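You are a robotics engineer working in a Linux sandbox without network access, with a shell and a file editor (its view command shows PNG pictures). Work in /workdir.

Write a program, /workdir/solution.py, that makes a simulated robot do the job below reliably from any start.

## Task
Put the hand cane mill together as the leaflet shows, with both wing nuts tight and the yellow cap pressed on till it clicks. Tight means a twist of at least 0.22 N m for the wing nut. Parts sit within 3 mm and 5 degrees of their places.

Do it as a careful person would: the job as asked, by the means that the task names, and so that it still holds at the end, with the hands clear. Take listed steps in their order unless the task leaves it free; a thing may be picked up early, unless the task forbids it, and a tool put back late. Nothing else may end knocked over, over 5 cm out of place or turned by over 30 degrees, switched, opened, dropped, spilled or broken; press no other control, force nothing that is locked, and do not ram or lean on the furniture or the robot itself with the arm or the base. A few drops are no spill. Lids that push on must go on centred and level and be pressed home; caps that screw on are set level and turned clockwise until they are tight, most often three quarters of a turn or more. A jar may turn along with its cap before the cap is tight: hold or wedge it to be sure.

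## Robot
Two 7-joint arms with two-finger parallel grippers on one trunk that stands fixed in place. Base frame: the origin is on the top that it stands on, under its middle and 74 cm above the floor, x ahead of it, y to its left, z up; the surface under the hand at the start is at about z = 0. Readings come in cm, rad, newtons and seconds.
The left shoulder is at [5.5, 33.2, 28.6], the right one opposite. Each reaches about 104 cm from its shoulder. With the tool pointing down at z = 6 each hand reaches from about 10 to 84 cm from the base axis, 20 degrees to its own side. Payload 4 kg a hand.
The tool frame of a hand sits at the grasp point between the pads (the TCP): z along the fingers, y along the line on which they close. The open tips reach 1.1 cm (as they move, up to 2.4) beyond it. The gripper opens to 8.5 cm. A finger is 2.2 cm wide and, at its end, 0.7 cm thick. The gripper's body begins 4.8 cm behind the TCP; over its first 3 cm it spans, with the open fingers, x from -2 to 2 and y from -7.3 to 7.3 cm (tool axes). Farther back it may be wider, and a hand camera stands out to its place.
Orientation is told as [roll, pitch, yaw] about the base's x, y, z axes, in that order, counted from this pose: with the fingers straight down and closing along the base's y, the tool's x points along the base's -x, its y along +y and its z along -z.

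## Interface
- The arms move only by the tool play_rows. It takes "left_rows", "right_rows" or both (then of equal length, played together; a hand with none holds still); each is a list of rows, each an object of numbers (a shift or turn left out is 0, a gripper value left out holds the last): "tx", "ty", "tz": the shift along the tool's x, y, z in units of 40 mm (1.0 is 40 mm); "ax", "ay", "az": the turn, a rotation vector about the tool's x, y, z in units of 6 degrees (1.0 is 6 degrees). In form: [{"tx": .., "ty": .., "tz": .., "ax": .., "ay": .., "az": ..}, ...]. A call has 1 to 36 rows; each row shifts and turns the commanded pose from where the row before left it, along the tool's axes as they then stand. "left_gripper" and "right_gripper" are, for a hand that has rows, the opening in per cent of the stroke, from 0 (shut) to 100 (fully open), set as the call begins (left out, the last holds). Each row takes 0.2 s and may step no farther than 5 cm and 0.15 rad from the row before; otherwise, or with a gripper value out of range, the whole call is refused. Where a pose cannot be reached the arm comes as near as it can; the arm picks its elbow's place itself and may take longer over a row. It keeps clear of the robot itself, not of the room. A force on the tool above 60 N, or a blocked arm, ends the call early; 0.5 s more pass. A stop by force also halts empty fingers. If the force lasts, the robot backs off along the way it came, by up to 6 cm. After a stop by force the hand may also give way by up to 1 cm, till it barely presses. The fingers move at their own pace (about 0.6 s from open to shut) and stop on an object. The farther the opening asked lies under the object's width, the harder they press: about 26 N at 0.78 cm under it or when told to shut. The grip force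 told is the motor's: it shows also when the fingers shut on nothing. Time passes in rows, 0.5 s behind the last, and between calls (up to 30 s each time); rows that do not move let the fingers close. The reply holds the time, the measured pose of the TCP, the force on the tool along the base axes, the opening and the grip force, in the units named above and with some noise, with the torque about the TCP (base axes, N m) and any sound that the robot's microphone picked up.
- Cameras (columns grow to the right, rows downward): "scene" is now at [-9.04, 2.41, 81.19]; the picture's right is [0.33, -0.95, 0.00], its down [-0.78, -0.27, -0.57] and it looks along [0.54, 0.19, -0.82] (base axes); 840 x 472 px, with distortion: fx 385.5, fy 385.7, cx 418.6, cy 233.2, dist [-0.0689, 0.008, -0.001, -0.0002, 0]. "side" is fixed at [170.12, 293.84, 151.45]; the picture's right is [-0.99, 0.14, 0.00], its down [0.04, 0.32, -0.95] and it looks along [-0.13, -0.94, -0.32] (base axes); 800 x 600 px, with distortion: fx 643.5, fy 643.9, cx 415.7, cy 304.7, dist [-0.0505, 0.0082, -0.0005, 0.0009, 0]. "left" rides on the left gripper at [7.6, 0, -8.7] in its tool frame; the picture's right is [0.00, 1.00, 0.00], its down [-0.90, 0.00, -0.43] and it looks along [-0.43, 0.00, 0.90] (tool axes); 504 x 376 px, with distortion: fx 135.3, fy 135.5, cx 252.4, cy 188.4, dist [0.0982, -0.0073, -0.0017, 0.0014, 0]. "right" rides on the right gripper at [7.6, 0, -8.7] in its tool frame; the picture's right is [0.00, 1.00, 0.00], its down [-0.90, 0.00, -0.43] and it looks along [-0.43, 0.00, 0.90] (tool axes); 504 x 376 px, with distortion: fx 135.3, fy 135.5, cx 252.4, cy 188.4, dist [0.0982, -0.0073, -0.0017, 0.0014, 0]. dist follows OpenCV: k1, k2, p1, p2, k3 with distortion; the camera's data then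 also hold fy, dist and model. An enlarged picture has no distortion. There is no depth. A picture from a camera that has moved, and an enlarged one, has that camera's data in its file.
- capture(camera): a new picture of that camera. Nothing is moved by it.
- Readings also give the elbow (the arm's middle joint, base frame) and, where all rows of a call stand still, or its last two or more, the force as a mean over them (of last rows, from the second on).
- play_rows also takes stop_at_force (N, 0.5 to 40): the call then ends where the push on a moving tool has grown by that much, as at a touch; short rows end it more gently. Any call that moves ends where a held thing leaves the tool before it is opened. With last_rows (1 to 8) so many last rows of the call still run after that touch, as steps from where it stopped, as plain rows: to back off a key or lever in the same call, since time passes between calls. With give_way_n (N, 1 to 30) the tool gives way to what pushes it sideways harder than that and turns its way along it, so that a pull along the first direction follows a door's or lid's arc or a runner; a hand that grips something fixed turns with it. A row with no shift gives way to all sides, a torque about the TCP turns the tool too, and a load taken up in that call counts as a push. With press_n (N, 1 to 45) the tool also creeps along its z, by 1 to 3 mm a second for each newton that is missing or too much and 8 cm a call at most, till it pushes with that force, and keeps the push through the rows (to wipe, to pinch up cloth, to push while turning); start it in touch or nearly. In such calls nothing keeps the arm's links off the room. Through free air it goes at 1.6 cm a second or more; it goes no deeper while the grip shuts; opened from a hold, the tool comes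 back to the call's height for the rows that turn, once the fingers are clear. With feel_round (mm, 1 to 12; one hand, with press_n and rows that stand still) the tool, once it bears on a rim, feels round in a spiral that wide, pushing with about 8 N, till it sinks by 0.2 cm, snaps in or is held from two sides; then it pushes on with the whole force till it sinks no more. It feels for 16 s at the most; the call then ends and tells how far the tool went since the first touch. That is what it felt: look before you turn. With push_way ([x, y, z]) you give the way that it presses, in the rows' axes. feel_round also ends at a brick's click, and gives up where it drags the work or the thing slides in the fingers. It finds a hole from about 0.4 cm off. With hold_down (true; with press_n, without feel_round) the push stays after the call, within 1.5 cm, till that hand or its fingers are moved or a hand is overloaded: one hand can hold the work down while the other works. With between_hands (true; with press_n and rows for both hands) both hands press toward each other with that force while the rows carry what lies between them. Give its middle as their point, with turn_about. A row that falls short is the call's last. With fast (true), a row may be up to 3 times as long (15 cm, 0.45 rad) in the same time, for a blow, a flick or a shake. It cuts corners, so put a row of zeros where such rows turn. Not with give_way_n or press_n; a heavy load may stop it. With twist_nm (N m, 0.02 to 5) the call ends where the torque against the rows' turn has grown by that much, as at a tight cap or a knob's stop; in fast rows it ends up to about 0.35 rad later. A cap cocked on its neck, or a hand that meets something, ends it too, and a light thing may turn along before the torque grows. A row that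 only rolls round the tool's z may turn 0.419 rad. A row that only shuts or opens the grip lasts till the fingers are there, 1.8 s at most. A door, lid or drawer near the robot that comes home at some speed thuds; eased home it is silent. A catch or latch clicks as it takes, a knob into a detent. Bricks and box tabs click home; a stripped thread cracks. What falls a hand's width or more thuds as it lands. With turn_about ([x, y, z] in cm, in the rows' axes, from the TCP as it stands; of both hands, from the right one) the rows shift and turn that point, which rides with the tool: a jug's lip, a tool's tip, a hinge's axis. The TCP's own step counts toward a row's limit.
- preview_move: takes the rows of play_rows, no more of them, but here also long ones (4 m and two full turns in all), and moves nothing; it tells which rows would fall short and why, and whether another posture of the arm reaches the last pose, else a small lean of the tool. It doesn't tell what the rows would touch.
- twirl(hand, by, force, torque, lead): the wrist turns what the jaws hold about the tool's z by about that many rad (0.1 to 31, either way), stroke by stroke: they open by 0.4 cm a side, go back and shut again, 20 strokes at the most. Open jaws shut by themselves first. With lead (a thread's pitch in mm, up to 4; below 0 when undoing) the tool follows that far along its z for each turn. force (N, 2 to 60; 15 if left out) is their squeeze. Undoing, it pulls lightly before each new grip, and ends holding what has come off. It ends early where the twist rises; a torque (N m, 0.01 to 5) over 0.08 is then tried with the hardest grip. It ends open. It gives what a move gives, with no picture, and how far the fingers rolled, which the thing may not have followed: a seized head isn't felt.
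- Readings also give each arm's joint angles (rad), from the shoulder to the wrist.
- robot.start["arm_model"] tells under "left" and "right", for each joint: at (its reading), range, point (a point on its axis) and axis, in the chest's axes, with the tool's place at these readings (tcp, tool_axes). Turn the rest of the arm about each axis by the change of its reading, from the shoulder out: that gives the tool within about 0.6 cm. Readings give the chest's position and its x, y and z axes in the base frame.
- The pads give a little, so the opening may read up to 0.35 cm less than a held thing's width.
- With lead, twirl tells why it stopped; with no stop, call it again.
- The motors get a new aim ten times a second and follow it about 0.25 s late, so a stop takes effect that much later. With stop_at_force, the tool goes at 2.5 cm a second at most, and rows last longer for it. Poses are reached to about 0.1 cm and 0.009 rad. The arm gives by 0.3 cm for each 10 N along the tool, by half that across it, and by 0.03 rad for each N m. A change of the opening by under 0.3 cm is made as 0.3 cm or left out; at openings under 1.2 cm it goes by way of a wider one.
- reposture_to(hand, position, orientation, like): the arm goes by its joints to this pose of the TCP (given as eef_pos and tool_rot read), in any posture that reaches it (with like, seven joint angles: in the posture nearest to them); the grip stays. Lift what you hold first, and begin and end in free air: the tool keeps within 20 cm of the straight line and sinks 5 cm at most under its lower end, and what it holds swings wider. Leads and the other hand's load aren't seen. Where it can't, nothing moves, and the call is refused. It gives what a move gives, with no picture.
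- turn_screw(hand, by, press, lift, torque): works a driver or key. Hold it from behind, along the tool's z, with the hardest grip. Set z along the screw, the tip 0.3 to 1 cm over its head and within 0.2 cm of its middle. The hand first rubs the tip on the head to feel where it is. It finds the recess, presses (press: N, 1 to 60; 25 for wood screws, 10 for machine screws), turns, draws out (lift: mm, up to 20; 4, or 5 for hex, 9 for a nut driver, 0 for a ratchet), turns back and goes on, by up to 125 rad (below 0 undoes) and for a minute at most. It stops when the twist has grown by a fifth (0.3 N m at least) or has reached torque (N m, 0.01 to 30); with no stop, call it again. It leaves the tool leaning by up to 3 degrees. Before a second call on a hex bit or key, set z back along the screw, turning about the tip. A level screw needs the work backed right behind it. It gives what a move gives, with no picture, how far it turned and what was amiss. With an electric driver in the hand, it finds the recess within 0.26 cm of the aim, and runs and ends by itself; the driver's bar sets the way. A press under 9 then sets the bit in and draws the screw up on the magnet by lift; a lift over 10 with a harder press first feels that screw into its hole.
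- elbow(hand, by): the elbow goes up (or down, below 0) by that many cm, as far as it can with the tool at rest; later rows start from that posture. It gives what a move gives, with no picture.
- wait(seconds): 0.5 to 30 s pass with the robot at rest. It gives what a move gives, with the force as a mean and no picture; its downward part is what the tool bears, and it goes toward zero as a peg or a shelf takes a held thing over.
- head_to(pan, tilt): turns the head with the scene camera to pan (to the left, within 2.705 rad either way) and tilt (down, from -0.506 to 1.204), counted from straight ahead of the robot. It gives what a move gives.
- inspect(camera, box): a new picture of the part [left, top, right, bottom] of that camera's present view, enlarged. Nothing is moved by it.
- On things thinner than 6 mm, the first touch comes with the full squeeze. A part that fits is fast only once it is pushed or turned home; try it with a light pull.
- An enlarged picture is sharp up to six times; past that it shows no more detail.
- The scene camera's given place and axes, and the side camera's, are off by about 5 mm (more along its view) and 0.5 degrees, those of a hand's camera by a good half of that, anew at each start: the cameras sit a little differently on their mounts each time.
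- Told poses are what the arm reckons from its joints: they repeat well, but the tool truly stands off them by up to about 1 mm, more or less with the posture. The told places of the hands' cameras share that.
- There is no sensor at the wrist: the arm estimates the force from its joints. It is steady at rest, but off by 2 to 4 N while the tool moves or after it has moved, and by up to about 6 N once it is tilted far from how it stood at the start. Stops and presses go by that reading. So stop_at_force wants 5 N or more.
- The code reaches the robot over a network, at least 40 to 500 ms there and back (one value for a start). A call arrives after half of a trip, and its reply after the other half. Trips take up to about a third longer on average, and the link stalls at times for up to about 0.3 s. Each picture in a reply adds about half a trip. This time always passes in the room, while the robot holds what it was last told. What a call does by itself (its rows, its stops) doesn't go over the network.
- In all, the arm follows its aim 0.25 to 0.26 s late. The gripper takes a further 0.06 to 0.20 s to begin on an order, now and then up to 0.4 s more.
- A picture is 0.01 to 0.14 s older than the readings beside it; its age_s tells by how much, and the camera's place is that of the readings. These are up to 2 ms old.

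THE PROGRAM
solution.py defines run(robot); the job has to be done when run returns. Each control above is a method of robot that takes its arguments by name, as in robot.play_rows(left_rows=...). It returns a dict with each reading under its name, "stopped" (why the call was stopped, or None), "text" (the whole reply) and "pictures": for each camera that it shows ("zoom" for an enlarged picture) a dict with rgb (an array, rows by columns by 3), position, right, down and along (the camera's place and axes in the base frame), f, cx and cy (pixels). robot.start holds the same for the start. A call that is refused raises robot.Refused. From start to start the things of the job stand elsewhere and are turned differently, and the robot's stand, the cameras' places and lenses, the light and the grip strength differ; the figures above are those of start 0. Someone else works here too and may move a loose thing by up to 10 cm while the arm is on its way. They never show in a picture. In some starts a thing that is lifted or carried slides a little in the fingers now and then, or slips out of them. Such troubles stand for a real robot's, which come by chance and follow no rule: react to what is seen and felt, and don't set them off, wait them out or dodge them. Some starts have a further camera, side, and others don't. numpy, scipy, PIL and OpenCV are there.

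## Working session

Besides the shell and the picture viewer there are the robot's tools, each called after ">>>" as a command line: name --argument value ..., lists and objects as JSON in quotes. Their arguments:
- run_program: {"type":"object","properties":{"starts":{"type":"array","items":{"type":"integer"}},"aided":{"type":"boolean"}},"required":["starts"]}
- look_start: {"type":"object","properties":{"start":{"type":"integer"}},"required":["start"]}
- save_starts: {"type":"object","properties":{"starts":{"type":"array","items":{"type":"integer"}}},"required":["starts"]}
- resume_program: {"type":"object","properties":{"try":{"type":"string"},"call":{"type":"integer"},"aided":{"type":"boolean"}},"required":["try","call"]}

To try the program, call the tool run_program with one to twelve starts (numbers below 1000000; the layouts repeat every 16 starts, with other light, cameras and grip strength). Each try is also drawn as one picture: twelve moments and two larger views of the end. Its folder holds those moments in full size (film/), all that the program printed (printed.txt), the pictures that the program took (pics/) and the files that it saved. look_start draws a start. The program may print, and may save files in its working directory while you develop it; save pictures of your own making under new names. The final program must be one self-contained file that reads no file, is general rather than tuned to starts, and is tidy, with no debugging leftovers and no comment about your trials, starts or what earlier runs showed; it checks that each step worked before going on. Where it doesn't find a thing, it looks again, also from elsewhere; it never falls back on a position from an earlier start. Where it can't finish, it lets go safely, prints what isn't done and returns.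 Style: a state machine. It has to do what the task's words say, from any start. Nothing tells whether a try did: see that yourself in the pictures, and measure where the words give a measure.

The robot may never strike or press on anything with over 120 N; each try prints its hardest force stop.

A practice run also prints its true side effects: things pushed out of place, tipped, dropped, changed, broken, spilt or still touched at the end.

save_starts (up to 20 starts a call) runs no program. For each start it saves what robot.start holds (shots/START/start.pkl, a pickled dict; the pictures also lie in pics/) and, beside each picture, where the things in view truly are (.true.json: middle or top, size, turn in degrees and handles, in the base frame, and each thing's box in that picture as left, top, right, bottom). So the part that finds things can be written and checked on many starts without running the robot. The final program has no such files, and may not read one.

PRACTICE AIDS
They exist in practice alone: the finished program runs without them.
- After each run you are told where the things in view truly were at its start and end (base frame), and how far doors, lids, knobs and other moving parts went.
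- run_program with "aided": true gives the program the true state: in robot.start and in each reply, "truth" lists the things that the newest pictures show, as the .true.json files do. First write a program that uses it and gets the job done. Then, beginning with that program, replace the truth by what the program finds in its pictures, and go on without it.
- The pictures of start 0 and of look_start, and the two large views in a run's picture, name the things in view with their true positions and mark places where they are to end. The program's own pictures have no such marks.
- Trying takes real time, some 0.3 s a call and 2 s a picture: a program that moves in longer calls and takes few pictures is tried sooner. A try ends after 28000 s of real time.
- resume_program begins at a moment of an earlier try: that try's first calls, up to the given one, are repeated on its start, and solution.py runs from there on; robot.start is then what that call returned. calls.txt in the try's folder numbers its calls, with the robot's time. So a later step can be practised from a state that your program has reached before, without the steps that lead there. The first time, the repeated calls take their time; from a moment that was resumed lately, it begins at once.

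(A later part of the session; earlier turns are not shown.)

>>> resume_program --try "017_start2" --call 261

```text
start 2: the program ran to its end; ended at 728 s after 60 calls; force stops 0; side effects: trapiche nut2 is still touched; picture: runs/019_start2/film.png
truly, at the start (base frame, cm): flanged bush middle [43.4, 4.9, 1.3], turned -1.0 degrees; flanged bush middle [59.6, -23.6, 1.3], turned 90.0 degrees; flanged bush middle [47.0, -13.2, 1.3], turned -23.0 degrees; flanged bush middle [31.0, 23.9, 1.3], turned 165.0 degrees; flanged bush middle [49.9, 6.8, 1.3], turned -32.0 degrees; flanged bush middle [36.5, -25.5, 1.3], turned 127.0 degrees; short-shaft roller middle [20.2, 5.2, 7.7], turned 170.0 degrees; gear middle [32.9, 46.6, 1.2], turned 70.0 degrees; long-shaft roller middle [51.7, -21.8, 9.4], turned -81.0 degrees; gear middle [42.2, 49.8, 1.2], turned -49.0 degrees; short-shaft roller middle [54.9, -12.8, 7.7], turned 96.0 degrees; gear middle [56.5, 32.4, 1.2], turned -57.0 degrees; bearing plate middle [57.1, 9.1, 0.7], turned -94.0 degrees; crank middle [56.1, 61.8, 3.9], turned 30.0 degrees; cane guide middle [22.1, 25.1, 4.5], turned 47.0 degrees; wing nut middle [50.0, 53.2, 0.7], turned 113.0 degrees
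truly, at the end (base frame, cm): flanged bush middle [40.0, 19.5, 15.6], turned 127.0 degrees; flanged bush middle [40.1, 25.1, 15.6], turned -19.0 degrees; flanged bush middle [40.1, 30.5, 15.6], turned -98.0 degrees; short-shaft roller middle [40.1, 19.5, 11.5], turned -105.0 degrees; gear middle [32.9, 46.6, 1.2], turned 70.0 degrees; long-shaft roller middle [40.1, 25.1, 13.2], turned -30.0 degrees; gear middle [42.2, 49.8, 1.2], turned -49.0 degrees; short-shaft roller middle [40.1, 30.4, 11.5], turned -30.0 degrees; gear middle [56.5, 32.4, 1.2], turned -57.0 degrees; bearing plate middle [40.0, 25.0, 14.9], turned -90.0 degrees; crank middle [56.1, 61.8, 3.9], turned 30.0 degrees; cane guide middle [44.5, 22.3, 7.7], turned 90.0 degrees; wing nut middle [50.0, 53.2, 0.7], turned 113.0 degrees; wing nut middle [40.0, 12.5, 16.9], turned 119.0 degrees; shaft cap middle [41.2, 67.2, 1.1], turned 23.0 degrees; roller block middle [36.0, -8.0, 1.4], turned 90.0 degrees
0 None [ 0.08  0.05 -0.09] turn -3.14 [0.5 0.4 5.8] [-0.04  0.04 -0.04] 4.16 5.4 []
1 None [ 0.04  0.06 -0.22] turn -3.14 [0.8 0.1 3.4] [ 0.12 -0.3  -0.01] 4.16 5.4 []
2 None [ 0.06  0.05 -0.23] turn 3.14 [ 1.3 -0.6  2.8] [ 0.16 -0.41 -0.04] 4.16 5.4 []
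3 None [ 0.12  0.08 -0.43] turn 3.14 [0.4 2.9 2.6] [0.03 0.   0.  ] 4.16 5.4 []
4 None [ 0.08  0.06 -0.49] turn -3.14 [0.6 2.5 1.9] [ 0.02 -0.06 -0.06] 4.16 5.4 []
5 None [ 0.08  0.07 -0.57] turn 3.13 [0.5 0.4 2.9] [-0.23 -0.18  0.03] 4.16 5.4 []
6 None [ 0.07  0.06 -0.69] turn -3.14 [-1.7  0.   3.6] [-0.01 -0.13  0.15] 4.16 5.4 []
7 None [ 0.08  0.07 -0.76] turn -3.14 [2.1 0.5 3.1] [ 0.04 -0.43  0.04] 4.16 7.7 []
8 None [ 0.11  0.09 -0.98] turn -3.14 [0.2 2.2 4.4] [ 0.07 -0.21 -0.08] 4.16 10.1 []
9 None [ 0.07  0.06 -1.06] turn -3.14 [0.5 4.1 2.7] [-0.02 -0.21  0.06] 4.16 8.9 []
10 None [ 0.06  0.07 -1.1 ] turn 3.14 [1.  1.4 2. ] [-0.11 -0.35 -0.05] 4.16 5.3 []
11 None [ 0.12  0.08 -1.38] turn -3.14 [3.5 1.3 4.3] [-0.03 -0.32 -0.01] 4.16 7.8 []
calls 321
```

```bash
cd /workdir && ls . src dev && wc -l src/* dev/*.py && cat dev/e3.py && cat dev/x1.py dev/hooks.py dev/build.py
```

```text
.:
dev
pics
runs
shots
solution.py
src
start0

dev:
build.py
data.py
e1.py
e2.py
e3.py
env.py
exp_head.py
fake.py
hooks.py
kin.py
lib0.py
m1.py
m2.py
m3.py
m4.py
m5.py
m6.py
meas.py
mont.py
ov.py
t_find.py
t_holds.py
t_plan.py
tri.py
truth.py
x1.py

src:
a_geom.py
b_vision.py
c_shapes.py
d_arm.py
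e_kinds.py
f_find.py
g_world.py
h_plan.py
i_rig.py
j_seats.py
k_skills.py
   156 src/a_geom.py
   204 src/b_vision.py
   139 src/c_shapes.py
   167 src/d_arm.py
   108 src/e_kinds.py
   138 src/f_find.py
   111 src/g_world.py
    72 src/h_plan.py
   122 src/i_rig.py
    15 src/j_seats.py
   145 src/k_skills.py
    12 dev/build.py
    12 dev/data.py
    44 dev/e1.py
    18 dev/e2.py
    13 dev/e3.py
     6 dev/env.py
     6 dev/exp_head.py
    18 dev/fake.py
    27 dev/hooks.py
    30 dev/kin.py
    61 dev/lib0.py
    20 dev/m1.py
    30 dev/m2.py
    47 dev/m3.py
    50 dev/m4.py
    39 dev/m5.py
    29 dev/m6.py
    61 dev/meas.py
    13 dev/mont.py
    21 dev/ov.py
    36 dev/t_find.py
    21 dev/t_holds.py
    24 dev/t_plan.py
    16 dev/tri.py
     7 dev/truth.py
    32 dev/x1.py
  2070 total
def roll(arm,ang,dz=0,step=.4,**kw):
    n=math.ceil(abs(ang)/step); rows=[dict(az=math.degrees(ang/n)/6,tz=dz/n/4)]*n
    return arm.link.call('play_rows',**{arm.side+'_rows':rows},**kw)['stopped']
def run(robot):
    rig=resume('017_start2/nut.pkl',robot); W=rig.world; carry=rig.carry; arm=carry.arm; goal=rig.goal; P=arm.pose; z0=P[2,3]
    for k in range(12):
        t=rig.link.readings['clock']; y0=arm.pose
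        r=roll(arm,PI,press_n=4,twist_nm=.4)
        print(k,r and r[:90],delta(P,arm.pose)[:3],'turn',round(rotvec(inverse(y0)@arm.pose)[2],2),arm.reading('contact_force'),arm.reading('torque'),arm.width,round(rig.link.readings['clock']-t,1),tail(rig)[1:])
        if r: break
        arm.grip(5.4); back=P.copy(); back[2,3]=arm.pose[2,3]
        roll(arm,-PI); arm.follow([back]); arm.grip(0)
    snapshot(rig,'nut.pkl',robot); print('calls',rig.link.n)
def delta(a,b): return np.r_[(b[:3,3]-a[:3,3]),rotvec(b@inverse(a))*100].round(2)
def fmt(x):
    if isinstance(x,np.ndarray): return '['+' '.join(f'{v:.2f}'.replace('0.','.') if abs(v)<1 else f'{v:.1f}' for v in x)+']'
    return f'{x:.2f}' if isinstance(x,float) else str(x)
def log(rig,what,view,items,*values):
    print(' ',rig.link.n,what,*map(fmt,values))
    if view is None: return
    im=cv2.resize(view.rgb,None,fx=1.5,fy=1.5,interpolation=cv2.INTER_CUBIC).copy()
    for shape,pose in items:
        _,px,_=view.trace(shape,pose,5.0,[o for o in items if o[0] is not shape])
        for u,v in (px+0.5)*1.5-0.5: cv2.circle(im,(int(round(u)),int(round(v))),1,(255,0,255),-1)
    cv2.imwrite(f'{rig.link.n:03d}_{what}.jpg',im[...,::-1])
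    if SAVE: snapshot((view,items),f'{rig.link.n:03d}_{what}.pkl')
SAVE=True
def tail(rig): return rig.link.readings['text'].split('head pan')[1].split('\n',1)[1:]
def best(rig,seat):
    W=rig.world
    return min(((*plan(W,t,seat),t) for t in W.loose if t.kind is seat.kind),key=lambda r:r[0])
def fetch(rig,seat):
    W=rig.world; c,leg,thing=best(rig,seat)
    while True:
        print(SEATS.index(seat),seat.kind.name,leg.arm.side,round(c,1),'rest',leg.rest)
        carry=rig.take(thing,leg)
        if leg.rest is None: return carry
        rig.set_down(carry); c,leg=plan(W,thing,seat)
def finish(rig,carry,goal,i):
    W=rig.world; thing=carry.thing
    rig.let_go(carry); rig.sits(carry.arm,thing,goal); thing.pose=carry.leg.end
    W.loose.remove(thing); W.seated.append(thing)
    snapshot(rig,f'rig{i}.pkl',rig.link.robot); print('done',i,'calls',rig.link.n,'t',rig.link.readings['clock'])
def resume(path,robot):
    rig=restore('/workdir/runs/'+path,robot); rig.__class__=Fitter; return rig
import pickle,io,sys,time
np.set_printoptions(precision=2,suppress=True,linewidth=200)
def _names():
    g=globals(); return {id(v):k for k,v in g.items() if isinstance(v,(type,Kind,Shape)) or type(v).__name__=='function'}|{id(h):('H',k,i) for k,v in g.items() if isinstance(v,Kind) for i,h in enumerate(v.holds)}|{id(v.shape):('S',k) for k,v in g.items() if isinstance(v,Kind)}|{id(h):('E',i) for i,h in enumerate(g.get('SEATS',()))}
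def snapshot(obj,path,robot=None):
    N=_names()
    class P(pickle.Pickler):
        def persistent_id(s,o):
            if robot is not None and o is robot: return 'ROBOT'
            if type(o).__name__=='View': return ('V',o.rgb,o.focal,o.middle,o.pose,o.screens)
            return N.get(id(o))
    P(open(path,'wb')).dump(obj)
def restore(path,robot=None):
    g=globals()
    class U(pickle.Unpickler):
        def persistent_load(s,k):
            if k=='ROBOT': return robot
            if isinstance(k,str): return g[k]
            if k[0]=='V': return View(dict(rgb=k[1],f=k[2],cx=k[3][0],cy=k[3][1]),k[4],k[5])
            if k[0]=='E': return g['SEATS'][k[1]]
            return g[k[1]].holds[k[2]] if k[0]=='H' else g[k[1]].shape
    return U(open(path,'rb')).load()
_call=Link.call
def _counted(self,control,**kw):
    self.n=getattr(self,'n',0)+1
    return _call(self,control,**kw)
Link.call=_counted
"""python3 dev/build.py [extra.py ...] [--upto letter]: joins src/*.py (and extras) into solution.py"""
import sys,glob,re,os
args=sys.argv[1:]; upto='z'
if '--upto' in args: i=args.index('--upto'); upto=args[i+1]; del args[i:i+2]
files=[f for f in sorted(glob.glob('/workdir/src/*.py')) if os.path.basename(f)[0]<=upto]+args
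out=[]
for f in files:
    lines=[l for l in open(f).read().split('\n') if not (l.rstrip().endswith("# DEV") and (not args or l.startswith("from ")))]
    out.append('\n'.join(lines).strip('\n'))
open('/workdir/solution.py','w').write('\n\n\n'.join(out)+'\n')
import py_compile; py_compile.compile('/workdir/solution.py',cfile='/tmp/x.pyc',doraise=True)
print(sum(o.count('\n')+3 for o in out),'lines')
```

```bash
cd /workdir && cat src/d_arm.py src/j_seats.py src/k_skills.py
```

```text
from c_shapes import *  # DEV


# ----------------------------------------------------------------------------------------------
# The arms
# ----------------------------------------------------------------------------------------------
DOWN = np.diag([-1.0, 1.0, -1.0, 1.0])  # the tool's pose when its angles read zero
HALF_TURN = np.diag([-1.0, -1.0, 1.0, 1.0])
UPPER_ARM, FOREARM, WRIST_TO_TCP = 42.08, 31.43, 30.95
STROKE = 8.5
PACE, TURN_PACE = 4.8, 0.145  # the longest row
MOUNT = shift(7.62, 0, -8.65) @ turn(y=-0.4445) @ turn(z=PI / 2)  # a hand's camera in its tool frame
# Postures are (azimuth, shoulder, elbow, forearm roll, wrist, hand roll), with the elbow up.
LOWEST = np.array([-2.7, -0.9, 0.25, -2.5, 0.3, -2.85])
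HIGHEST = np.array([2.7, 1.75, 2.52, 2.5, 2.0, 2.85])


def lens_pixels(lens, pose, points):
    """Where points show in the whole picture of a camera with this lens data and pose."""
    local = apply(inverse(pose), points)
    flat = np.clip(local[:, :2] / np.maximum(local[:, 2:], 1e-3), -2, 2)
    square = (flat ** 2).sum(1, keepdims=True)
    bend = lens.get("dist", (0, 0))
    return flat * (1 + bend[0] * square + bend[1] * square ** 2) * lens["f"] + (lens["cx"], lens["cy"])


def box_around(lens, pose, points):
    """The part of a camera's picture that holds the points, shaped like the whole picture."""
    size = np.array(lens["rgb"].shape[1::-1], float)
    pixels = lens_pixels(lens, pose, points)
    low, high = pixels.min(0), pixels.max(0)
    half = size / 2 * np.clip(((high - low) / size).max(), 1 / 6, 0.99)
    middle = np.clip((low + high) / 2, half, size - 1 - half)
    return [int(round(value)) for value in (*(middle - half), *(middle + half))]


class Link:
    """The robot, with its newest readings."""

    def __init__(self, robot):
        self.robot = robot
        self.readings = dict(robot.start)

    def call(self, control, **arguments):
        reply = getattr(self.robot, control)(**arguments)
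        self.readings.update(reply)
        return reply


class Arm:
    """One arm with its gripper and its camera."""

    def __init__(self, link, side):
        self.link, self.side = link, side
        self.sign = 1 if side == "left" else -1
        start = link.robot.start
        joints = np.array(start["arm_model"][side]["point"])
        self.shoulder = start["chest position"] + np.array([*joints[0, :2], joints[1, 2]]) @ np.array(start["chest axes"])
        self.lens = start["pictures"][side]
        self.mount, self.mount_support = MOUNT, 0.0
        self.parked = False

    def reading(self, name):
        return np.array(self.link.readings[f"{self.side}_{name}"], float)

    @property
    def pose(self):
        pose = shift(*self.reading("eef_pos"))
        pose[:3, :3] = Rotation.from_euler("xyz", self.reading("tool_rot")).as_matrix()
        return pose @ DOWN

    @property
    def width(self):
        return float(self.reading("grip_width"))

    def postures(self, poses):
        """The postures for a stack of tool poses, and by how much they stay within their limits."""
        wrist = poses[..., :3, 3] - WRIST_TO_TCP * poses[..., :3, 2] - self.shoulder
        azimuth, out = np.arctan2(wrist[..., 1], wrist[..., 0]), np.hypot(wrist[..., 0], wrist[..., 1])
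        fold = ((wrist ** 2).sum(-1) - UPPER_ARM ** 2 - FOREARM ** 2) / (2 * UPPER_ARM * FOREARM)
        elbow = np.arccos(np.clip(fold, -1, 1))
        lean = np.arctan2(out, wrist[..., 2]) - np.arctan2(FOREARM * np.sin(elbow), UPPER_ARM + FOREARM * np.cos(elbow))
        c, s, dip_c, dip_s = np.cos(azimuth), np.sin(azimuth), np.cos(lean + elbow), np.sin(lean + elbow)
        forearm = np.stack([np.stack([c * dip_c, s * dip_c, -dip_s], -1), np.stack([-s, c, 0 * c], -1),
                            np.stack([c * dip_s, s * dip_s, dip_c], -1)], -2)
        hand = forearm @ (poses @ HALF_TURN)[..., :3, :3]
        postures = np.stack([azimuth, lean, elbow, np.arctan2(hand[..., 1, 2], hand[..., 0, 2]),
                             np.arccos(np.clip(hand[..., 2, 2], -1, 1)), np.arctan2(hand[..., 2, 1], -hand[..., 2, 0])], -1)
        return postures, np.minimum(postures - LOWEST, HIGHEST - postures).min(-1)

    def pose_in(self, posture):
        azimuth, lean, elbow, forearm_roll, wrist, hand_roll = posture
        pose = shift(*self.shoulder) @ turn(z=azimuth) @ turn(y=lean) @ shift(z=UPPER_ARM) @ turn(y=elbow) @ shift(z=FOREARM)
        return pose @ turn(z=forearm_roll) @ turn(y=wrist) @ turn(z=hand_roll) @ shift(z=WRIST_TO_TCP) @ HALF_TURN

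    def over(self, azimuth, out, z):
        """The pose that points down at that place about the shoulder, with the camera on the far side."""
        return shift(*self.shoulder[:2], z) @ turn(z=azimuth) @ shift(x=out) @ turn(z=PI) @ DOWN

    def raised(self, pose, level):
        """The pose lifted straight up to that level, or as far as the arm reaches."""
        poses = np.array([shift(z=rise) @ pose for rise in np.linspace(0, max(0.0, level - pose[2, 3]), 13)])
        return poses[max(0, np.argmin([*(self.postures(poses)[1] > 0), False]) - 1)]

    def swing(self, start, goal, hump):
        """Poses a row apart on the joints' own way from start to goal, with the arm leant back by hump on the way."""
        first, last = self.postures(np.array([start, goal]))[0]
        lean_back = hump * np.array([0, -1, 0, 0, 1, 0])
        count = 4
        while True:
            poses = [self.pose_in(first + (last - first) * t + lean_back * math.sin(PI * t)) for t in np.linspace(0, 1, count + 1)]
            steps = [inverse(one) @ other for one, other in zip(poses, poses[1:])]
            longest = max(max(np.linalg.norm(step[:3, 3]) / PACE, np.linalg.norm(rotvec(step)) / TURN_PACE) for step in steps)
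            if longest < 1:
                return [start, *poses[1:-1], goal]
            count = math.ceil(count * longest + 0.3)

    def rows_through(self, poses, pace):
        """The rows that lead from the present pose through the poses, none longer than pace."""
        rows, here = [], self.pose
        for pose in poses:
            way, twist = pose[:3, 3] - here[:3, 3], rotvec(inverse(here) @ pose)
            count = max(1, math.ceil(max(np.linalg.norm(way) / pace, np.linalg.norm(twist) / min(TURN_PACE, pace / 12))))
            for _ in range(count):
                step = here[:3, :3].T @ way / count
                values = [*step / 4.0, *np.degrees(twist / count) / 6.0]
                rows.append({name: round(float(value), 6) for name, value in zip(("tx", "ty", "tz", "ax", "ay", "az"), values)})
                here = here @ shift(*step) @ turn(*twist / count)
        return rows

    def follow(self, poses, pace=PACE, opening=None, **options):
        """Plays the rows through the poses. Gives the reason why they were stopped, if they were."""
        rows = self.rows_through(poses, pace)
        if opening is not None:
            options[f"{self.side}_gripper"] = float(np.clip(opening / STROKE * 100, 0, 100))
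        stopped = None
        while rows and not stopped:
            stopped = self.link.call("play_rows", **{f"{self.side}_rows": rows[:36]}, **options)["stopped"]
            rows = rows[36:]
        return stopped

    def grip(self, opening):
        self.follow([self.pose], opening=opening)

    def strays_from(self, pose):
        off = inverse(pose) @ self.pose
        return np.linalg.norm(off[:3, 3]) > 1.0 or np.linalg.norm(rotvec(off)) > 0.05

    def look(self, points=None):
        """A picture from the hand's camera: the whole of it, or an enlarged part that holds the points."""
        if points is None:
            data = self.link.call("capture", camera=self.side)["pictures"][self.side]
        else:
            data = self.link.call("inspect", camera=self.side, box=box_around(self.lens, self.pose @ MOUNT, points))["pictures"]["zoom"]
        return View(data, self.pose @ self.mount, [(finger_shape(round(self.width, 1)), self.pose)])

    def calibrate(self):
        """Finds how the camera truly sits from where the half-open fingers show."""
        fingers = finger_shape(round(self.width, 2))
        view = self.look(apply(self.pose, [(x, y * (self.width / 2 + 1.8), z) for x, z in ((-1.6, 3), (1.6, -2)) for y in (-1, 1)]))
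        view.screens, view.pose = [], MOUNT
        depths = [shift(*MOUNT[:3, 2] * depth) for depth in np.linspace(-1.0, 1.0, 9)]
        fits = [fit([view], fingers, pose, np.array([0.3] * 3 + [0.004] * 3), (10, 6, 4, 3))
                for _, pose in search(view, fingers, depths, 0.8, MOUNT[:3, :2].T, keep=3)]
        support, pose = max(((edge_support([view], fingers, pose), pose) for pose in fits), key=lambda result: result[0])
        if support > max(0.5, self.mount_support):
            self.mount, self.mount_support = inverse(pose) @ MOUNT, support
from i_rig import *  # DEV


class Seat:
    def __init__(self, kind, x, y, z, gates, sweep=(0.0,), upright=1.5, yaws=(0,)):
        self.kind, self.at, self.gates, self.sweep, self.upright, self.yaws = kind, shift(x, y, z), gates, sweep, upright, yaws
        self.rise = gates[0] + 3.0

    def poses(self, world):
        return [world.base.pose @ self.at @ turn(z=yaw) for yaw in self.yaws]


SEATS = [Seat(BUSH, x, 0, 3.3, (1.3,)) for x in (0, -5.5, 5.5)] + [Seat(GUIDE, *POCKET, 3.2, (1.4,)), Seat(LONG, 0, 0, 3.8, (2.0,)), Seat(SHORT, -5.5, 0, 3.8, (2.0,)), Seat(SHORT, 5.5, 0, 3.8, (2.0,)), Seat(PLATE, 0, 0, 14.2, (8.4, 2.8))]
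SEATS += [Seat(BUSH, x, 0, 14.3, (4.9 if x else 8.3, 1.3)) for x in (0, -5.5, 5.5)] + [Seat(NUT, x, 0, 15.6, (1.4,), -np.arange(7) * PI / 6, 1000, np.arange(6) * PI / 6) for x in (-12.5, 12.5)]
SEATS += [Seat(GEAR, x, 0, 16.8, (2.4 if x else 5.8,), (-.55, 0, .55)) for x in (0, -5.5, 5.5)] + [Seat(CRANK, 0, 0, 19.2, (3.4,), (-.55, 0, .55)), Seat(CAP, 0, 0, 21.4, (1.2,), upright=1000)]
from j_seats import *  # DEV


# ----------------------------------------------------------------------------------------------
# Taking, setting down and fitting parts
# ----------------------------------------------------------------------------------------------
SHOWS = 0.45  # the share of a thing's edges that must show for it to be there
TOUCH = 8.0  # N
IN_FINGERS = np.array([0.25, 0.05, 0.25, 0.01, 0.06, 0.02])  # how far off a held thing may be, in the tool's axes
MILL_DOUBT = np.array([0.15, 0.15, 0.08, 0, 0, 0.003])
PECKS = [np.zeros(3), np.zeros(3), *ring(0.13, 0, 6), *ring(0.25, 0, 8)]


class Carry:
    """A thing in an arm's fingers, on one leg of its way."""

    def __init__(self, thing, leg):
        self.thing, self.leg, self.arm = thing, leg, leg.arm
        self.grasp = inverse(thing.pose) @ leg.arm.pose

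    @property
    def pose(self):
        """Where the thing is now."""
        self.thing.pose = self.arm.pose @ inverse(self.grasp)
        return self.thing.pose


class Fitter(Rig):
    def clear_above(self, thing, tool, hold):
        """The tool's pose lifted till the finger tips stand over the thing."""
        lowest = apply(tool, hand_points(hold.width, hold.opening)[0])[:, 2].min()
        return shift(z=thing.corners[:, 2].max() + 1.5 - lowest) @ tool

    def sight(self, arm, thing, span):
        """Looks for the thing near where it should lie on the table, and tells whether it shows there."""
        view, screens = arm.look(around(thing.corners, span)), self.world.bodies(thing)
        turns = (0, -0.2, 0.2) if thing.kind.rests[thing.rest][1] else (0,)
        poses = [moved(thing.pose, (0, 0, 0, 0, 0, angle), shift(*thing.middle)) for angle in turns]
        poses = [thing.pose, *(pose for _, pose in search(view, thing.kind.shape, poses, span, screens=screens))]
        doubt = FLAT * (1, 1, 1, 1, 1, len(turns) > 1)
        poses = [fit([view], thing.kind.shape, pose, doubt, (10, 6, 4), shift(*thing.middle), screens) for pose in poses]
        support, pose = max(((edge_support([view], thing.kind.shape, pose, screens), pose) for pose in poses), key=lambda result: result[0])
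        log(self, "sight", view, [(thing.kind.shape, pose)], support, delta(thing.pose, pose))  # DEV
        if support > SHOWS:
            thing.pose = pose
        return support > SHOWS

    def take(self, thing, leg):
        """Picks the thing up and gives the carry."""
        arm, hold = leg.arm, leg.hold
        self.travel(arm, self.clear_above(thing, thing.pose @ leg.grasp, hold), hold.opening)
        if not self.sight(arm, thing, 1.2):
            raise Setback(f"the {thing.kind.name} is not where it was")
        tool = thing.pose @ leg.grasp
        above = self.clear_above(thing, tool, hold)
        arm.follow([above, above, tool], stop_at_force=TOUCH)
        log(self, "down", None, None, delta(tool, arm.pose))  # DEV
        arm.grip(0)
        carry = Carry(thing, leg)
        lifted = shift(z=3) @ arm.pose
        arm.follow([lifted] * 3, pace=1.5)
        self.check(carry)
        return carry

    def check(self, carry, points=()):
        """Looks at the held thing, and at the points, and notes how it now sits in the fingers. Gives the view."""
        arm, thing, pose = carry.arm, carry.thing, carry.pose
        if arm.width < carry.leg.hold.width - 0.6:
            raise Setback(f"the {thing.kind.name} is not in the fingers")
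        view, pads = arm.look([*around(thing.corners, 0.4), *points]), arm.pose @ shift(z=1.2)
        found = fit([view], thing.kind.shape, pose, IN_FINGERS, (12, 8, 5, 3), pads)
        support = edge_support([view], thing.kind.shape, found)
        log(self, "check", view, [(thing.kind.shape, found)], support, delta(np.eye(4), inverse(pads) @ found @ inverse(pose) @ pads), arm.width, arm.reading("contact_force")[2])  # DEV
        thing.pose, carry.grasp = found, inverse(found) @ arm.pose
        return view

    def aim(self, carry, end, gate):
        """Where the seat truly is for this arm, from a look at the held thing and the mill together."""
        view = self.check(carry, apply(end, ring(min(carry.thing.kind.radius + 2.5, 7.0), gate, 8)))
        mill, base, screens = self.world.mill(), self.world.base.pose, [carry.thing.body, *self.world.robot]
        found = fit([view], mill, base, MILL_DOUBT, (9, 6, 4, 3), shift(*end[:3, 3]), screens)
        log(self, "aim", view, [(mill, found), carry.thing.body], edge_support([view], mill, found, screens), delta(end, found @ inverse(base) @ end))  # DEV
        return found @ inverse(base) @ end

    def line_up(self, carry, target):
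        """Brings the held thing's origin to the target's. Turns too small for the arm to follow are left out."""
        for attempt in range(4):
            off = target[:3, 3] - carry.pose[:3, 3]
            if attempt == 0 and np.linalg.norm(rotvec(inverse(carry.pose) @ target)) > 0.012:
                carry.arm.follow([target @ carry.grasp], pace=0.8)
            elif np.linalg.norm(off[:2]) > 0.05 or abs(off[2]) > 0.2:
                carry.arm.follow([shift(*off) @ carry.arm.pose], pace=0.6)
            else:
                break
        log(self, "line", None, None, attempt, delta(target, carry.pose))  # DEV

    def lower(self, carry, level, force=TOUCH):
        """Lowers the held thing's origin straight to that level, slowly at first, unless it meets something."""
        drop, tool = carry.pose[2, 3] - level, carry.arm.pose
        poses = [shift(z=-depth) @ tool for depth in (*np.arange(0.15, min(drop, 0.8), 0.15), drop)]
        stopped = carry.arm.follow(poses, pace=0.4, stop_at_force=force)
        log(self, "lower", None, None, bool(stopped), carry.pose[2, 3] - level)  # DEV
        return stopped

    def insert(self, carry, seat):
        """Brings the held thing down through the seat's gates. Gives the seat's pose as the arm found it."""
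        end = carry.leg.end
        self.travel(carry.arm, shift(z=seat.gates[0] + 2.0) @ end @ carry.grasp, load=carry.thing)
        for gate, below in zip(seat.gates, (*seat.gates[1:], None)):
            for count, peck in enumerate(PECKS):
                if count % 7 < 2:
                    goal = self.aim(carry, end, gate)
                self.line_up(carry, shift(*peck) @ shift(z=gate + 0.4) @ goal)
                self.lower(carry, goal[2, 3] + (-0.4 if below is None else below + 1.2))
                if carry.pose[2, 3] - goal[2, 3] < (0.4 if below is None else below + 1.6):
                    break
                carry.arm.follow([shift(z=goal[2, 3] + gate + 0.9 - carry.pose[2, 3]) @ carry.arm.pose] * 2, pace=0.8)
            else:
                raise Setback(f"the {seat.kind.name} does not go in")
        return goal

    def let_go(self, carry):
        arm, thing, hold = carry.arm, carry.thing, carry.leg.hold
        thing.pose = carry.pose
        arm.grip(hold.opening)
        arm.follow([self.clear_above(thing, arm.pose, hold)] * 3, pace=2.0)

    def sits(self, arm, thing, goal):
        """Whether the thing shows at its seat."""
        view, screens = arm.look(around(thing.corners, 1.5)), self.world.bodies(thing)
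        found = fit([view], thing.kind.shape, goal, np.array([0.2, 0.2, 0.3, 0.02, 0.02, 0.02]), (12, 8, 4, 3), None, screens)
        support = edge_support([view], thing.kind.shape, found, screens)
        log(self, "sits", view, [(thing.kind.shape, found)], support, delta(goal, found))  # DEV
        return support > SHOWS and np.linalg.norm(found[:3, 3] - goal[:3, 3]) < 0.3

    def set_down(self, carry):
        end = carry.leg.end
        self.travel(carry.arm, shift(z=4.0) @ end @ carry.grasp, load=carry.thing)
        self.check(carry)
        self.line_up(carry, shift(z=0.5) @ end)
        self.lower(carry, end[2, 3] - 0.15, 6.0)
        self.let_go(carry)
        carry.thing.rest = carry.leg.rest
        carry.thing.pose = shift(*(carry.thing.pose - end)[:2, 3]) @ end
        return self.sight(carry.arm, carry.thing, 1.2)
```

```bash
cd /workdir && cat src/a_geom.py src/b_vision.py
```

```text
import functools
import itertools
import math

import cv2
import numpy as np
from scipy.spatial import ConvexHull
from scipy.spatial.transform import Rotation

# ----------------------------------------------------------------------------------------------
# Geometry. Lengths are in cm, angles in rad, poses are 4 x 4 matrices.
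# ----------------------------------------------------------------------------------------------
PI = math.pi
UP = np.array([0.0, 0.0, 1.0])


def shift(x=0.0, y=0.0, z=0.0):
    pose = np.eye(4)
    pose[:3, 3] = x, y, z
    return pose


def turn(x=0.0, y=0.0, z=0.0):
    """The pose of a rotation vector."""
    pose = np.eye(4)
    pose[:3, :3] = cv2.Rodrigues(np.array([x, y, z], float))[0]
    return pose


def inverse(pose):
    back = np.eye(4)
    back[:3, :3] = pose[:3, :3].T
    back[:3, 3] = -pose[:3, :3].T @ pose[:3, 3]
    return back


def apply(pose, points):
    return np.asarray(points, float) @ pose[:3, :3].T + pose[:3, 3]


def rotvec(pose):
    return Rotation.from_matrix(pose[:3, :3]).as_rotvec()


def unit(vectors):
    vectors = np.asarray(vectors, float)
    return vectors / np.maximum(np.linalg.norm(vectors, axis=-1, keepdims=True), 1e-12)


def wrap(angle, period=2 * PI):
    return (angle + period / 2) % period - period / 2


def heading(vector):
    return math.atan2(vector[1], vector[0])


def ring(radius, z, sides=24, phase=0.0, x=0.0, y=0.0):
    angles = phase + np.arange(sides) * 2 * PI / sides
    return np.c_[x + radius * np.cos(angles), y + radius * np.sin(angles), np.full(sides, float(z))]


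class Shape:
    """A body made of convex solids, with lines drawn on it (the rims of holes)."""

    def __init__(self):
        self.solids = []
        self.corners = []
        self.edges = np.zeros((0, 13))  # two ends, the normals of both faces, sharp or not

    @property
    def girth(self):
        """Roughly the body's size."""
        return float(np.linalg.norm(np.ptp(np.vstack(self.corners), axis=0)))

    def hull(self, points, drawn=True):
        points = np.asarray(points, float)
        hull = ConvexHull(points)
        planes = hull.equations
        self.solids.append(planes[np.unique(planes.round(4) + 0.0, axis=0, return_index=True)[1]])
        self.corners.append(points[hull.vertices])
        rows = []
        for i, (triangle, neighbours) in enumerate(zip(hull.simplices, hull.neighbors)):
            for k, j in enumerate(neighbours):
                bend = planes[i, :3] @ planes[j, :3]
                if drawn and i < j and bend < 0.99999:
                    a, b = points[np.delete(triangle, k)]
                    rows.append([*a, *b, *planes[i, :3], *planes[j, :3], bend < 0.8])
        if rows:
            self.edges = np.vstack([self.edges, rows])
        return self

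    def box(self, xs, ys, zs, drawn=True):
        return self.hull([(x, y, z) for x in xs for y in ys for z in zs], drawn)

    def lathe(self, profile, sides=24, drawn=True, **place):
        """A convex solid of revolution about z from its (radius, z) profile."""
        return self.hull(np.vstack([ring(r, z, sides, **place) for r, z in profile]), drawn)

    def outline(self, points, normal):
        points = np.asarray(points, float)
        rows = [[*a, *b, *normal, *normal, 1] for a, b in zip(points, np.roll(points, 1, axis=0))]
        self.edges = np.vstack([self.edges, rows])
        return self

    def add(self, other, pose):
        """Takes in another body that stands at that pose."""
        self.solids += [planes @ inverse(pose) for planes in other.solids]
        self.corners += [apply(pose, corners) for corners in other.corners]
        ends = apply(pose, other.edges[:, :6].reshape(-1, 3)).reshape(-1, 6)
        normals = (other.edges[:, 6:12].reshape(-1, 3) @ pose[:3, :3].T).reshape(-1, 6)
        self.edges = np.vstack([self.edges, np.c_[ends, normals, other.edges[:, 12]]])
        return self

    def cloud(self, spacing):
        """Its corners, and points spread over its faces."""
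        points = []
        for corners in self.corners:
            for a, b, c in corners[ConvexHull(corners).simplices]:
                count = math.ceil(np.linalg.norm([b - a, c - a, c - b], axis=1).max() / spacing)
                points += [a + (b - a) * i / count + (c - a) * j / count for i in range(count + 1) for j in range(count + 1 - i)]
        points = np.vstack([*self.corners, points])
        return points[np.unique(np.round(points / spacing), axis=0, return_index=True)[1]]

    def hides(self, eye, points, skin=0.03):
        """Which points this body hides from the eye (both in its own frame)."""
        hidden = np.zeros(len(points), bool)
        for planes in self.solids:
            start = planes[:, :3] @ eye + planes[:, 3] + skin
            rate = (points - eye) @ planes[:, :3].T
            rate[np.abs(rate) < 1e-9] = 1e-9
            crossing = -start / rate
            enters = np.where(rate < 0, crossing, 0).max(1)
            leaves = np.where(rate > 0, crossing, 1).min(1)
            hidden |= enters < leaves
        return hidden

    def seen_edges(self, eye, spacing):
        """Points and directions along the edges that face the eye, spaced by that angle."""
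        a, b = self.edges[:, 0:3], self.edges[:, 3:6]
        sight = eye - a
        first = (self.edges[:, 6:9] * sight).sum(1) > 0
        second = (self.edges[:, 9:12] * sight).sum(1) > 0
        shows = (first != second) | (first & (self.edges[:, 12] > 0))
        a, along, sight = a[shows], (b - a)[shows], sight[shows]
        lengths = np.linalg.norm(np.cross(along, sight), axis=1) / (sight ** 2).sum(1) + 1e-9
        ends = np.cumsum(lengths)
        at = np.arange(spacing / 2, ends[-1] if len(ends) else 0, spacing)
        edge = np.searchsorted(ends, at)
        points = a[edge] + along[edge] * (1 - (ends[edge] - at) / lengths[edge])[:, None]
        return points, unit(along[edge])


def around(points, reach):
    """The points, each shifted by reach along and against the three axes."""
    return (np.reshape(points, (-1, 1, 3)) + reach * np.vstack([np.eye(3), -np.eye(3)])).reshape(-1, 3)
from a_geom import *  # DEV


# ----------------------------------------------------------------------------------------------
# Pictures, and fitting shapes to their edges
# ----------------------------------------------------------------------------------------------
def camera_pose(data):
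    pose = shift(*data["position"])
    axes = np.column_stack([data["right"], data["down"], data["along"]])
    pose[:3, :3] = Rotation.from_matrix(axes).as_matrix()
    return pose


class View:
    """A picture without distortion, with its camera's pose and the bodies that may stand in its way."""

    def __init__(self, data, pose, screens=()):
        self.rgb = data["rgb"]
        self.focal, self.middle = data["f"], np.array([data["cx"], data["cy"]])
        if "dist" in data:
            lens = np.array([[self.focal, 0, data["cx"]], [0, self.focal, data["cy"]], [0, 0, 1]])
            self.rgb = cv2.undistort(self.rgb, lens, np.array(data["dist"], float))
        self.pose = pose
        self.screens = list(screens)
        self.size = np.array(self.rgb.shape[1::-1])
        self.smooth = cv2.GaussianBlur(self.rgb.astype(np.float32), (0, 0), 0.8)
        self.fields = {}

    @property
    def eye(self):
        return self.pose[:3, 3]

    def pixels(self, points):
        local = (np.asarray(points, float) - self.eye) @ self.pose[:3, :3]
        return self.middle + self.focal * local[..., :2] / np.maximum(local[..., 2:], 1e-3)

    def scale(self, point):
        """Pixels to a cm at that point."""
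        return self.focal / max((point - self.eye) @ self.pose[:3, 2], 3.0)

    def rays(self, pixels):
        flat = (np.asarray(pixels, float) - self.middle) / self.focal
        return np.concatenate([flat, np.ones_like(flat[..., :1])], -1) @ self.pose[:3, :3].T

    def on_level(self, pixels, z):
        rays = self.rays(pixels)
        return self.eye + rays * ((z - self.eye[2]) / np.minimum(rays[..., 2:], -1e-3))

    def holds(self, pixels, border=3):
        return ((pixels > border) & (pixels < self.size - 1 - border)).all(-1)

    def sample(self, pixels, image=None):
        pixels = np.asarray(pixels, np.float32)
        return cv2.remap(self.smooth if image is None else image, pixels[..., 0], pixels[..., 1],
                         cv2.INTER_LINEAR, borderMode=cv2.BORDER_REPLICATE)

    def clear(self, points, screens=()):
        """Which points lie in the picture with nothing known in front of them."""
        free = self.holds(self.pixels(points))
        for shape, pose in [*self.screens, *screens]:
            back = inverse(pose)
            free[free] = ~shape.hides(apply(back, self.eye), apply(back, points[free]))
        return free

    def cover(self, shape, pose, border=0):
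        """The pixels that the shape covers, with a border of so many pixels."""
        mask = np.zeros(self.size[::-1], np.uint8)
        for corners in shape.corners:
            pixels = np.clip(self.pixels(apply(pose, corners)), -5000, 5000)
            cv2.fillConvexPoly(mask, cv2.convexHull(np.round(pixels * 8).astype(np.int32)), 1, shift=3)
        return cv2.dilate(mask, np.ones((2 * border + 1,) * 2, np.uint8)) > 0

    def trace(self, shape, pose, spacing=4.0, screens=()):
        """The shape's visible edge points in the base frame, their pixels and their normals there."""
        points, along = shape.seen_edges(apply(inverse(pose), self.eye), spacing / self.focal)
        points, along = apply(pose, points), along @ pose[:3, :3].T
        free = self.clear(points, [(shape, pose), *screens])
        points, along = points[free], along[free]
        pixels = self.pixels(points)
        tangents = unit(self.pixels(points + 0.01 * along) - pixels)
        return points, pixels, tangents[:, ::-1] * (1, -1)

    def edge_field(self, blur):
        """For each pixel, the way its colour changes as a doubled angle, as long as the edge is clear."""
        level = max(0, round(2 * math.log2(max(blur, 1.0))))
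        if level not in self.fields:
            blur = 2 ** (level / 2)
            image = cv2.GaussianBlur(self.smooth, (0, 0), 0.45 * blur)
            across, down = (cv2.Sobel(image, cv2.CV_32F, k, 1 - k, scale=1 / 8) for k in (1, 0))
            field = np.dstack([(across ** 2 - down ** 2).sum(2), 2 * (across * down).sum(2)])
            floor = (2.5 + 0.03 * image.mean(2)) ** 2 / blur
            field /= (np.linalg.norm(field, axis=2) + floor)[..., None]
            self.fields[level] = cv2.GaussianBlur(field, (0, 0), 0.7 * blur)
        return self.fields[level]

    def edges_across(self, pixels, normals, reach):
        """Where the colour changes along each normal: offsets in pixels, and how clearly (0 to 1).
        The slow changes of shadows and edges that run another way don't count."""
        steps = np.arange(-reach - 5, reach + 6)
        line = pixels[:, None] + steps[None, :, None] * normals[:, None]
        tangents = normals[:, None, ::-1] * (1, -1)
        left, middle, right = (self.sample(line + k * tangents) for k in (-2, 0, 2))
        colour = (left + middle + right) / 3
        change = np.linalg.norm(colour[:, 2:] - colour[:, :-2], axis=2) / 2
        before, at, after = change[:, 3:-5], change[:, 4:-4], change[:, 5:-3]
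        peaks = (at >= before) & (at > after)
        offsets = steps[5:-5] + np.where(peaks, (after - before) / np.maximum(4 * at - 2 * before - 2 * after, 1e-6), 0)
        stray = 0.4 * np.minimum(change[:, :-8], change[:, 8:]) + 0.12 * np.linalg.norm(right - left, axis=2)[:, 5:-5]
        contrast = np.maximum(at - stray, 0) / (1.2 + 0.012 * colour[:, 5:-5].mean(2))
        return offsets, peaks * contrast ** 2 / (1 + contrast ** 2) * (1 + 0.15 * np.log1p(contrast))


def settle(slopes, offsets, strengths, reach, stiffness, so_far):
    """The small change of parameters that draws the edge points onto the picture's edges.
    Neighbouring points err alike, so all together count as no more than 80."""
    change = np.zeros(slopes.shape[1])
    for spread in np.geomspace(reach / 2, max(0.7, reach / 6), 10):
        pull = strengths * np.exp(-0.5 * ((offsets - (slopes @ change)[:, None]) / spread) ** 2)
        total = pull.sum(1)
        weights = total / (total + 0.15) * min(1, 80 / len(total)) / spread ** 2
        aims = (pull * offsets).sum(1) / (total + 1e-9)
        normal = slopes.T @ (slopes * weights[:, None]) + np.diag(stiffness)
        change = np.linalg.solve(normal, slopes.T @ (weights * aims) - stiffness * so_far)
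    return change


def moved(pose, change, frame):
    """The pose after a small shift and turn along the axes of frame, about its origin."""
    return frame @ shift(*change[:3]) @ turn(*change[3:]) @ inverse(frame) @ pose


def edge_slopes(view, points, pixels, normals, frame):
    """How far each edge point moves along its normal for each of the six changes in frame."""
    axes = frame[:3, :3].T
    motions = [*axes, *(np.cross(axis, points - frame[:3, 3]) for axis in axes)]
    return np.column_stack([((view.pixels(points + 1e-4 * motion) - pixels) * normals).sum(1) for motion in motions]) * 1e4


def edge_hits(views, shape, pose, screens=()):
    """For each visible edge point of the shape, how well it lies on an edge of the picture (0 to 1)."""
    hits = [np.zeros(0)]
    for view in views:
        _, pixels, normals = view.trace(shape, pose, 3.0, screens)
        if len(pixels):
            offsets, strengths = view.edges_across(pixels, normals, 2)
            hits.append(np.minimum(1, strengths * np.exp(-0.5 * (offsets / 1.1) ** 2)).max(1))
    return np.concatenate(hits)


def edge_support(views, shape, pose, screens=()):
    """The share of the shape's visible edges that the pictures show. A few points count for less."""
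    hits = edge_hits(views, shape, pose, screens)
    return float(hits.sum() / (len(hits) + 6))


def fit(views, shape, pose, doubt, reaches=(8, 4, 3), frame=None, screens=()):
    """Draws the shape onto the pictures' edges. doubt: how far off the pose may be, along and
    about the axes of frame (upright axes at the shape's origin if left out)."""
    frame = shift(*pose[:3, 3]) if frame is None else frame
    stiffness = 1 / np.maximum(doubt, 1e-6) ** 2
    total = np.zeros(6)
    for reach in reaches:
        slopes, offsets, strengths = [], [], []
        for view in views:
            points, pixels, normals = view.trace(shape, pose, 3.0, screens)
            if len(points):
                slopes.append(edge_slopes(view, points, pixels, normals, frame))
                offset, strength = view.edges_across(pixels, normals, reach)
                offsets.append(offset)
                strengths.append(strength)
        if sum(map(len, slopes)) < 12:
            break
        change = settle(np.vstack(slopes), np.vstack(offsets), np.vstack(strengths), reach, stiffness, total)
        total += change
        pose = moved(pose, change, frame)
    return pose


def search(view, shape, poses, span, axes=((1, 0, 0), (0, 1, 0)), keep=1, apart=0.0, screens=()):
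    """Tries the poses, each shifted by up to span along two axes; gives the best (score, pose) pairs
    that are turned by about so many rad apart."""
    axes = np.array(axes, float)
    scale = view.scale(poses[0][:3, 3])
    step = max(2.0 / scale, span / 9)
    line = np.arange(-round(span / step), round(span / step) + 1) * step
    grid = np.stack(np.meshgrid(line, line), -1).reshape(-1, 2)
    field = view.edge_field(step * scale / 2)
    spacing = max(3.0, shape.girth * scale / 45)
    results = []
    for pose in poses:
        points, pixels, normals = view.trace(shape, pose, spacing, screens)
        if len(points) < 12:
            continue
        motion = np.stack([view.pixels(points + axis) - view.pixels(points - axis) for axis in axes]) / 2
        tried = view.sample(pixels + np.tensordot(grid, motion, 1), field)
        doubled = np.c_[normals[:, 0] ** 2 - normals[:, 1] ** 2, 2 * normals[:, 0] * normals[:, 1]]
        scores = np.maximum((tried * doubled).sum(2), 0).sum(1) / (len(points) + 8)
        best = scores.argmax()
        results.append((float(scores[best]), shift(*grid[best] @ axes) @ pose))
    kept = []
    for score, pose in sorted(results, key=lambda result: -result[0]):
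        if len(kept) < keep and all(np.abs(pose - other)[:3, :3].max() >= apart for _, other in kept):
            kept.append((score, pose))
    return kept
```

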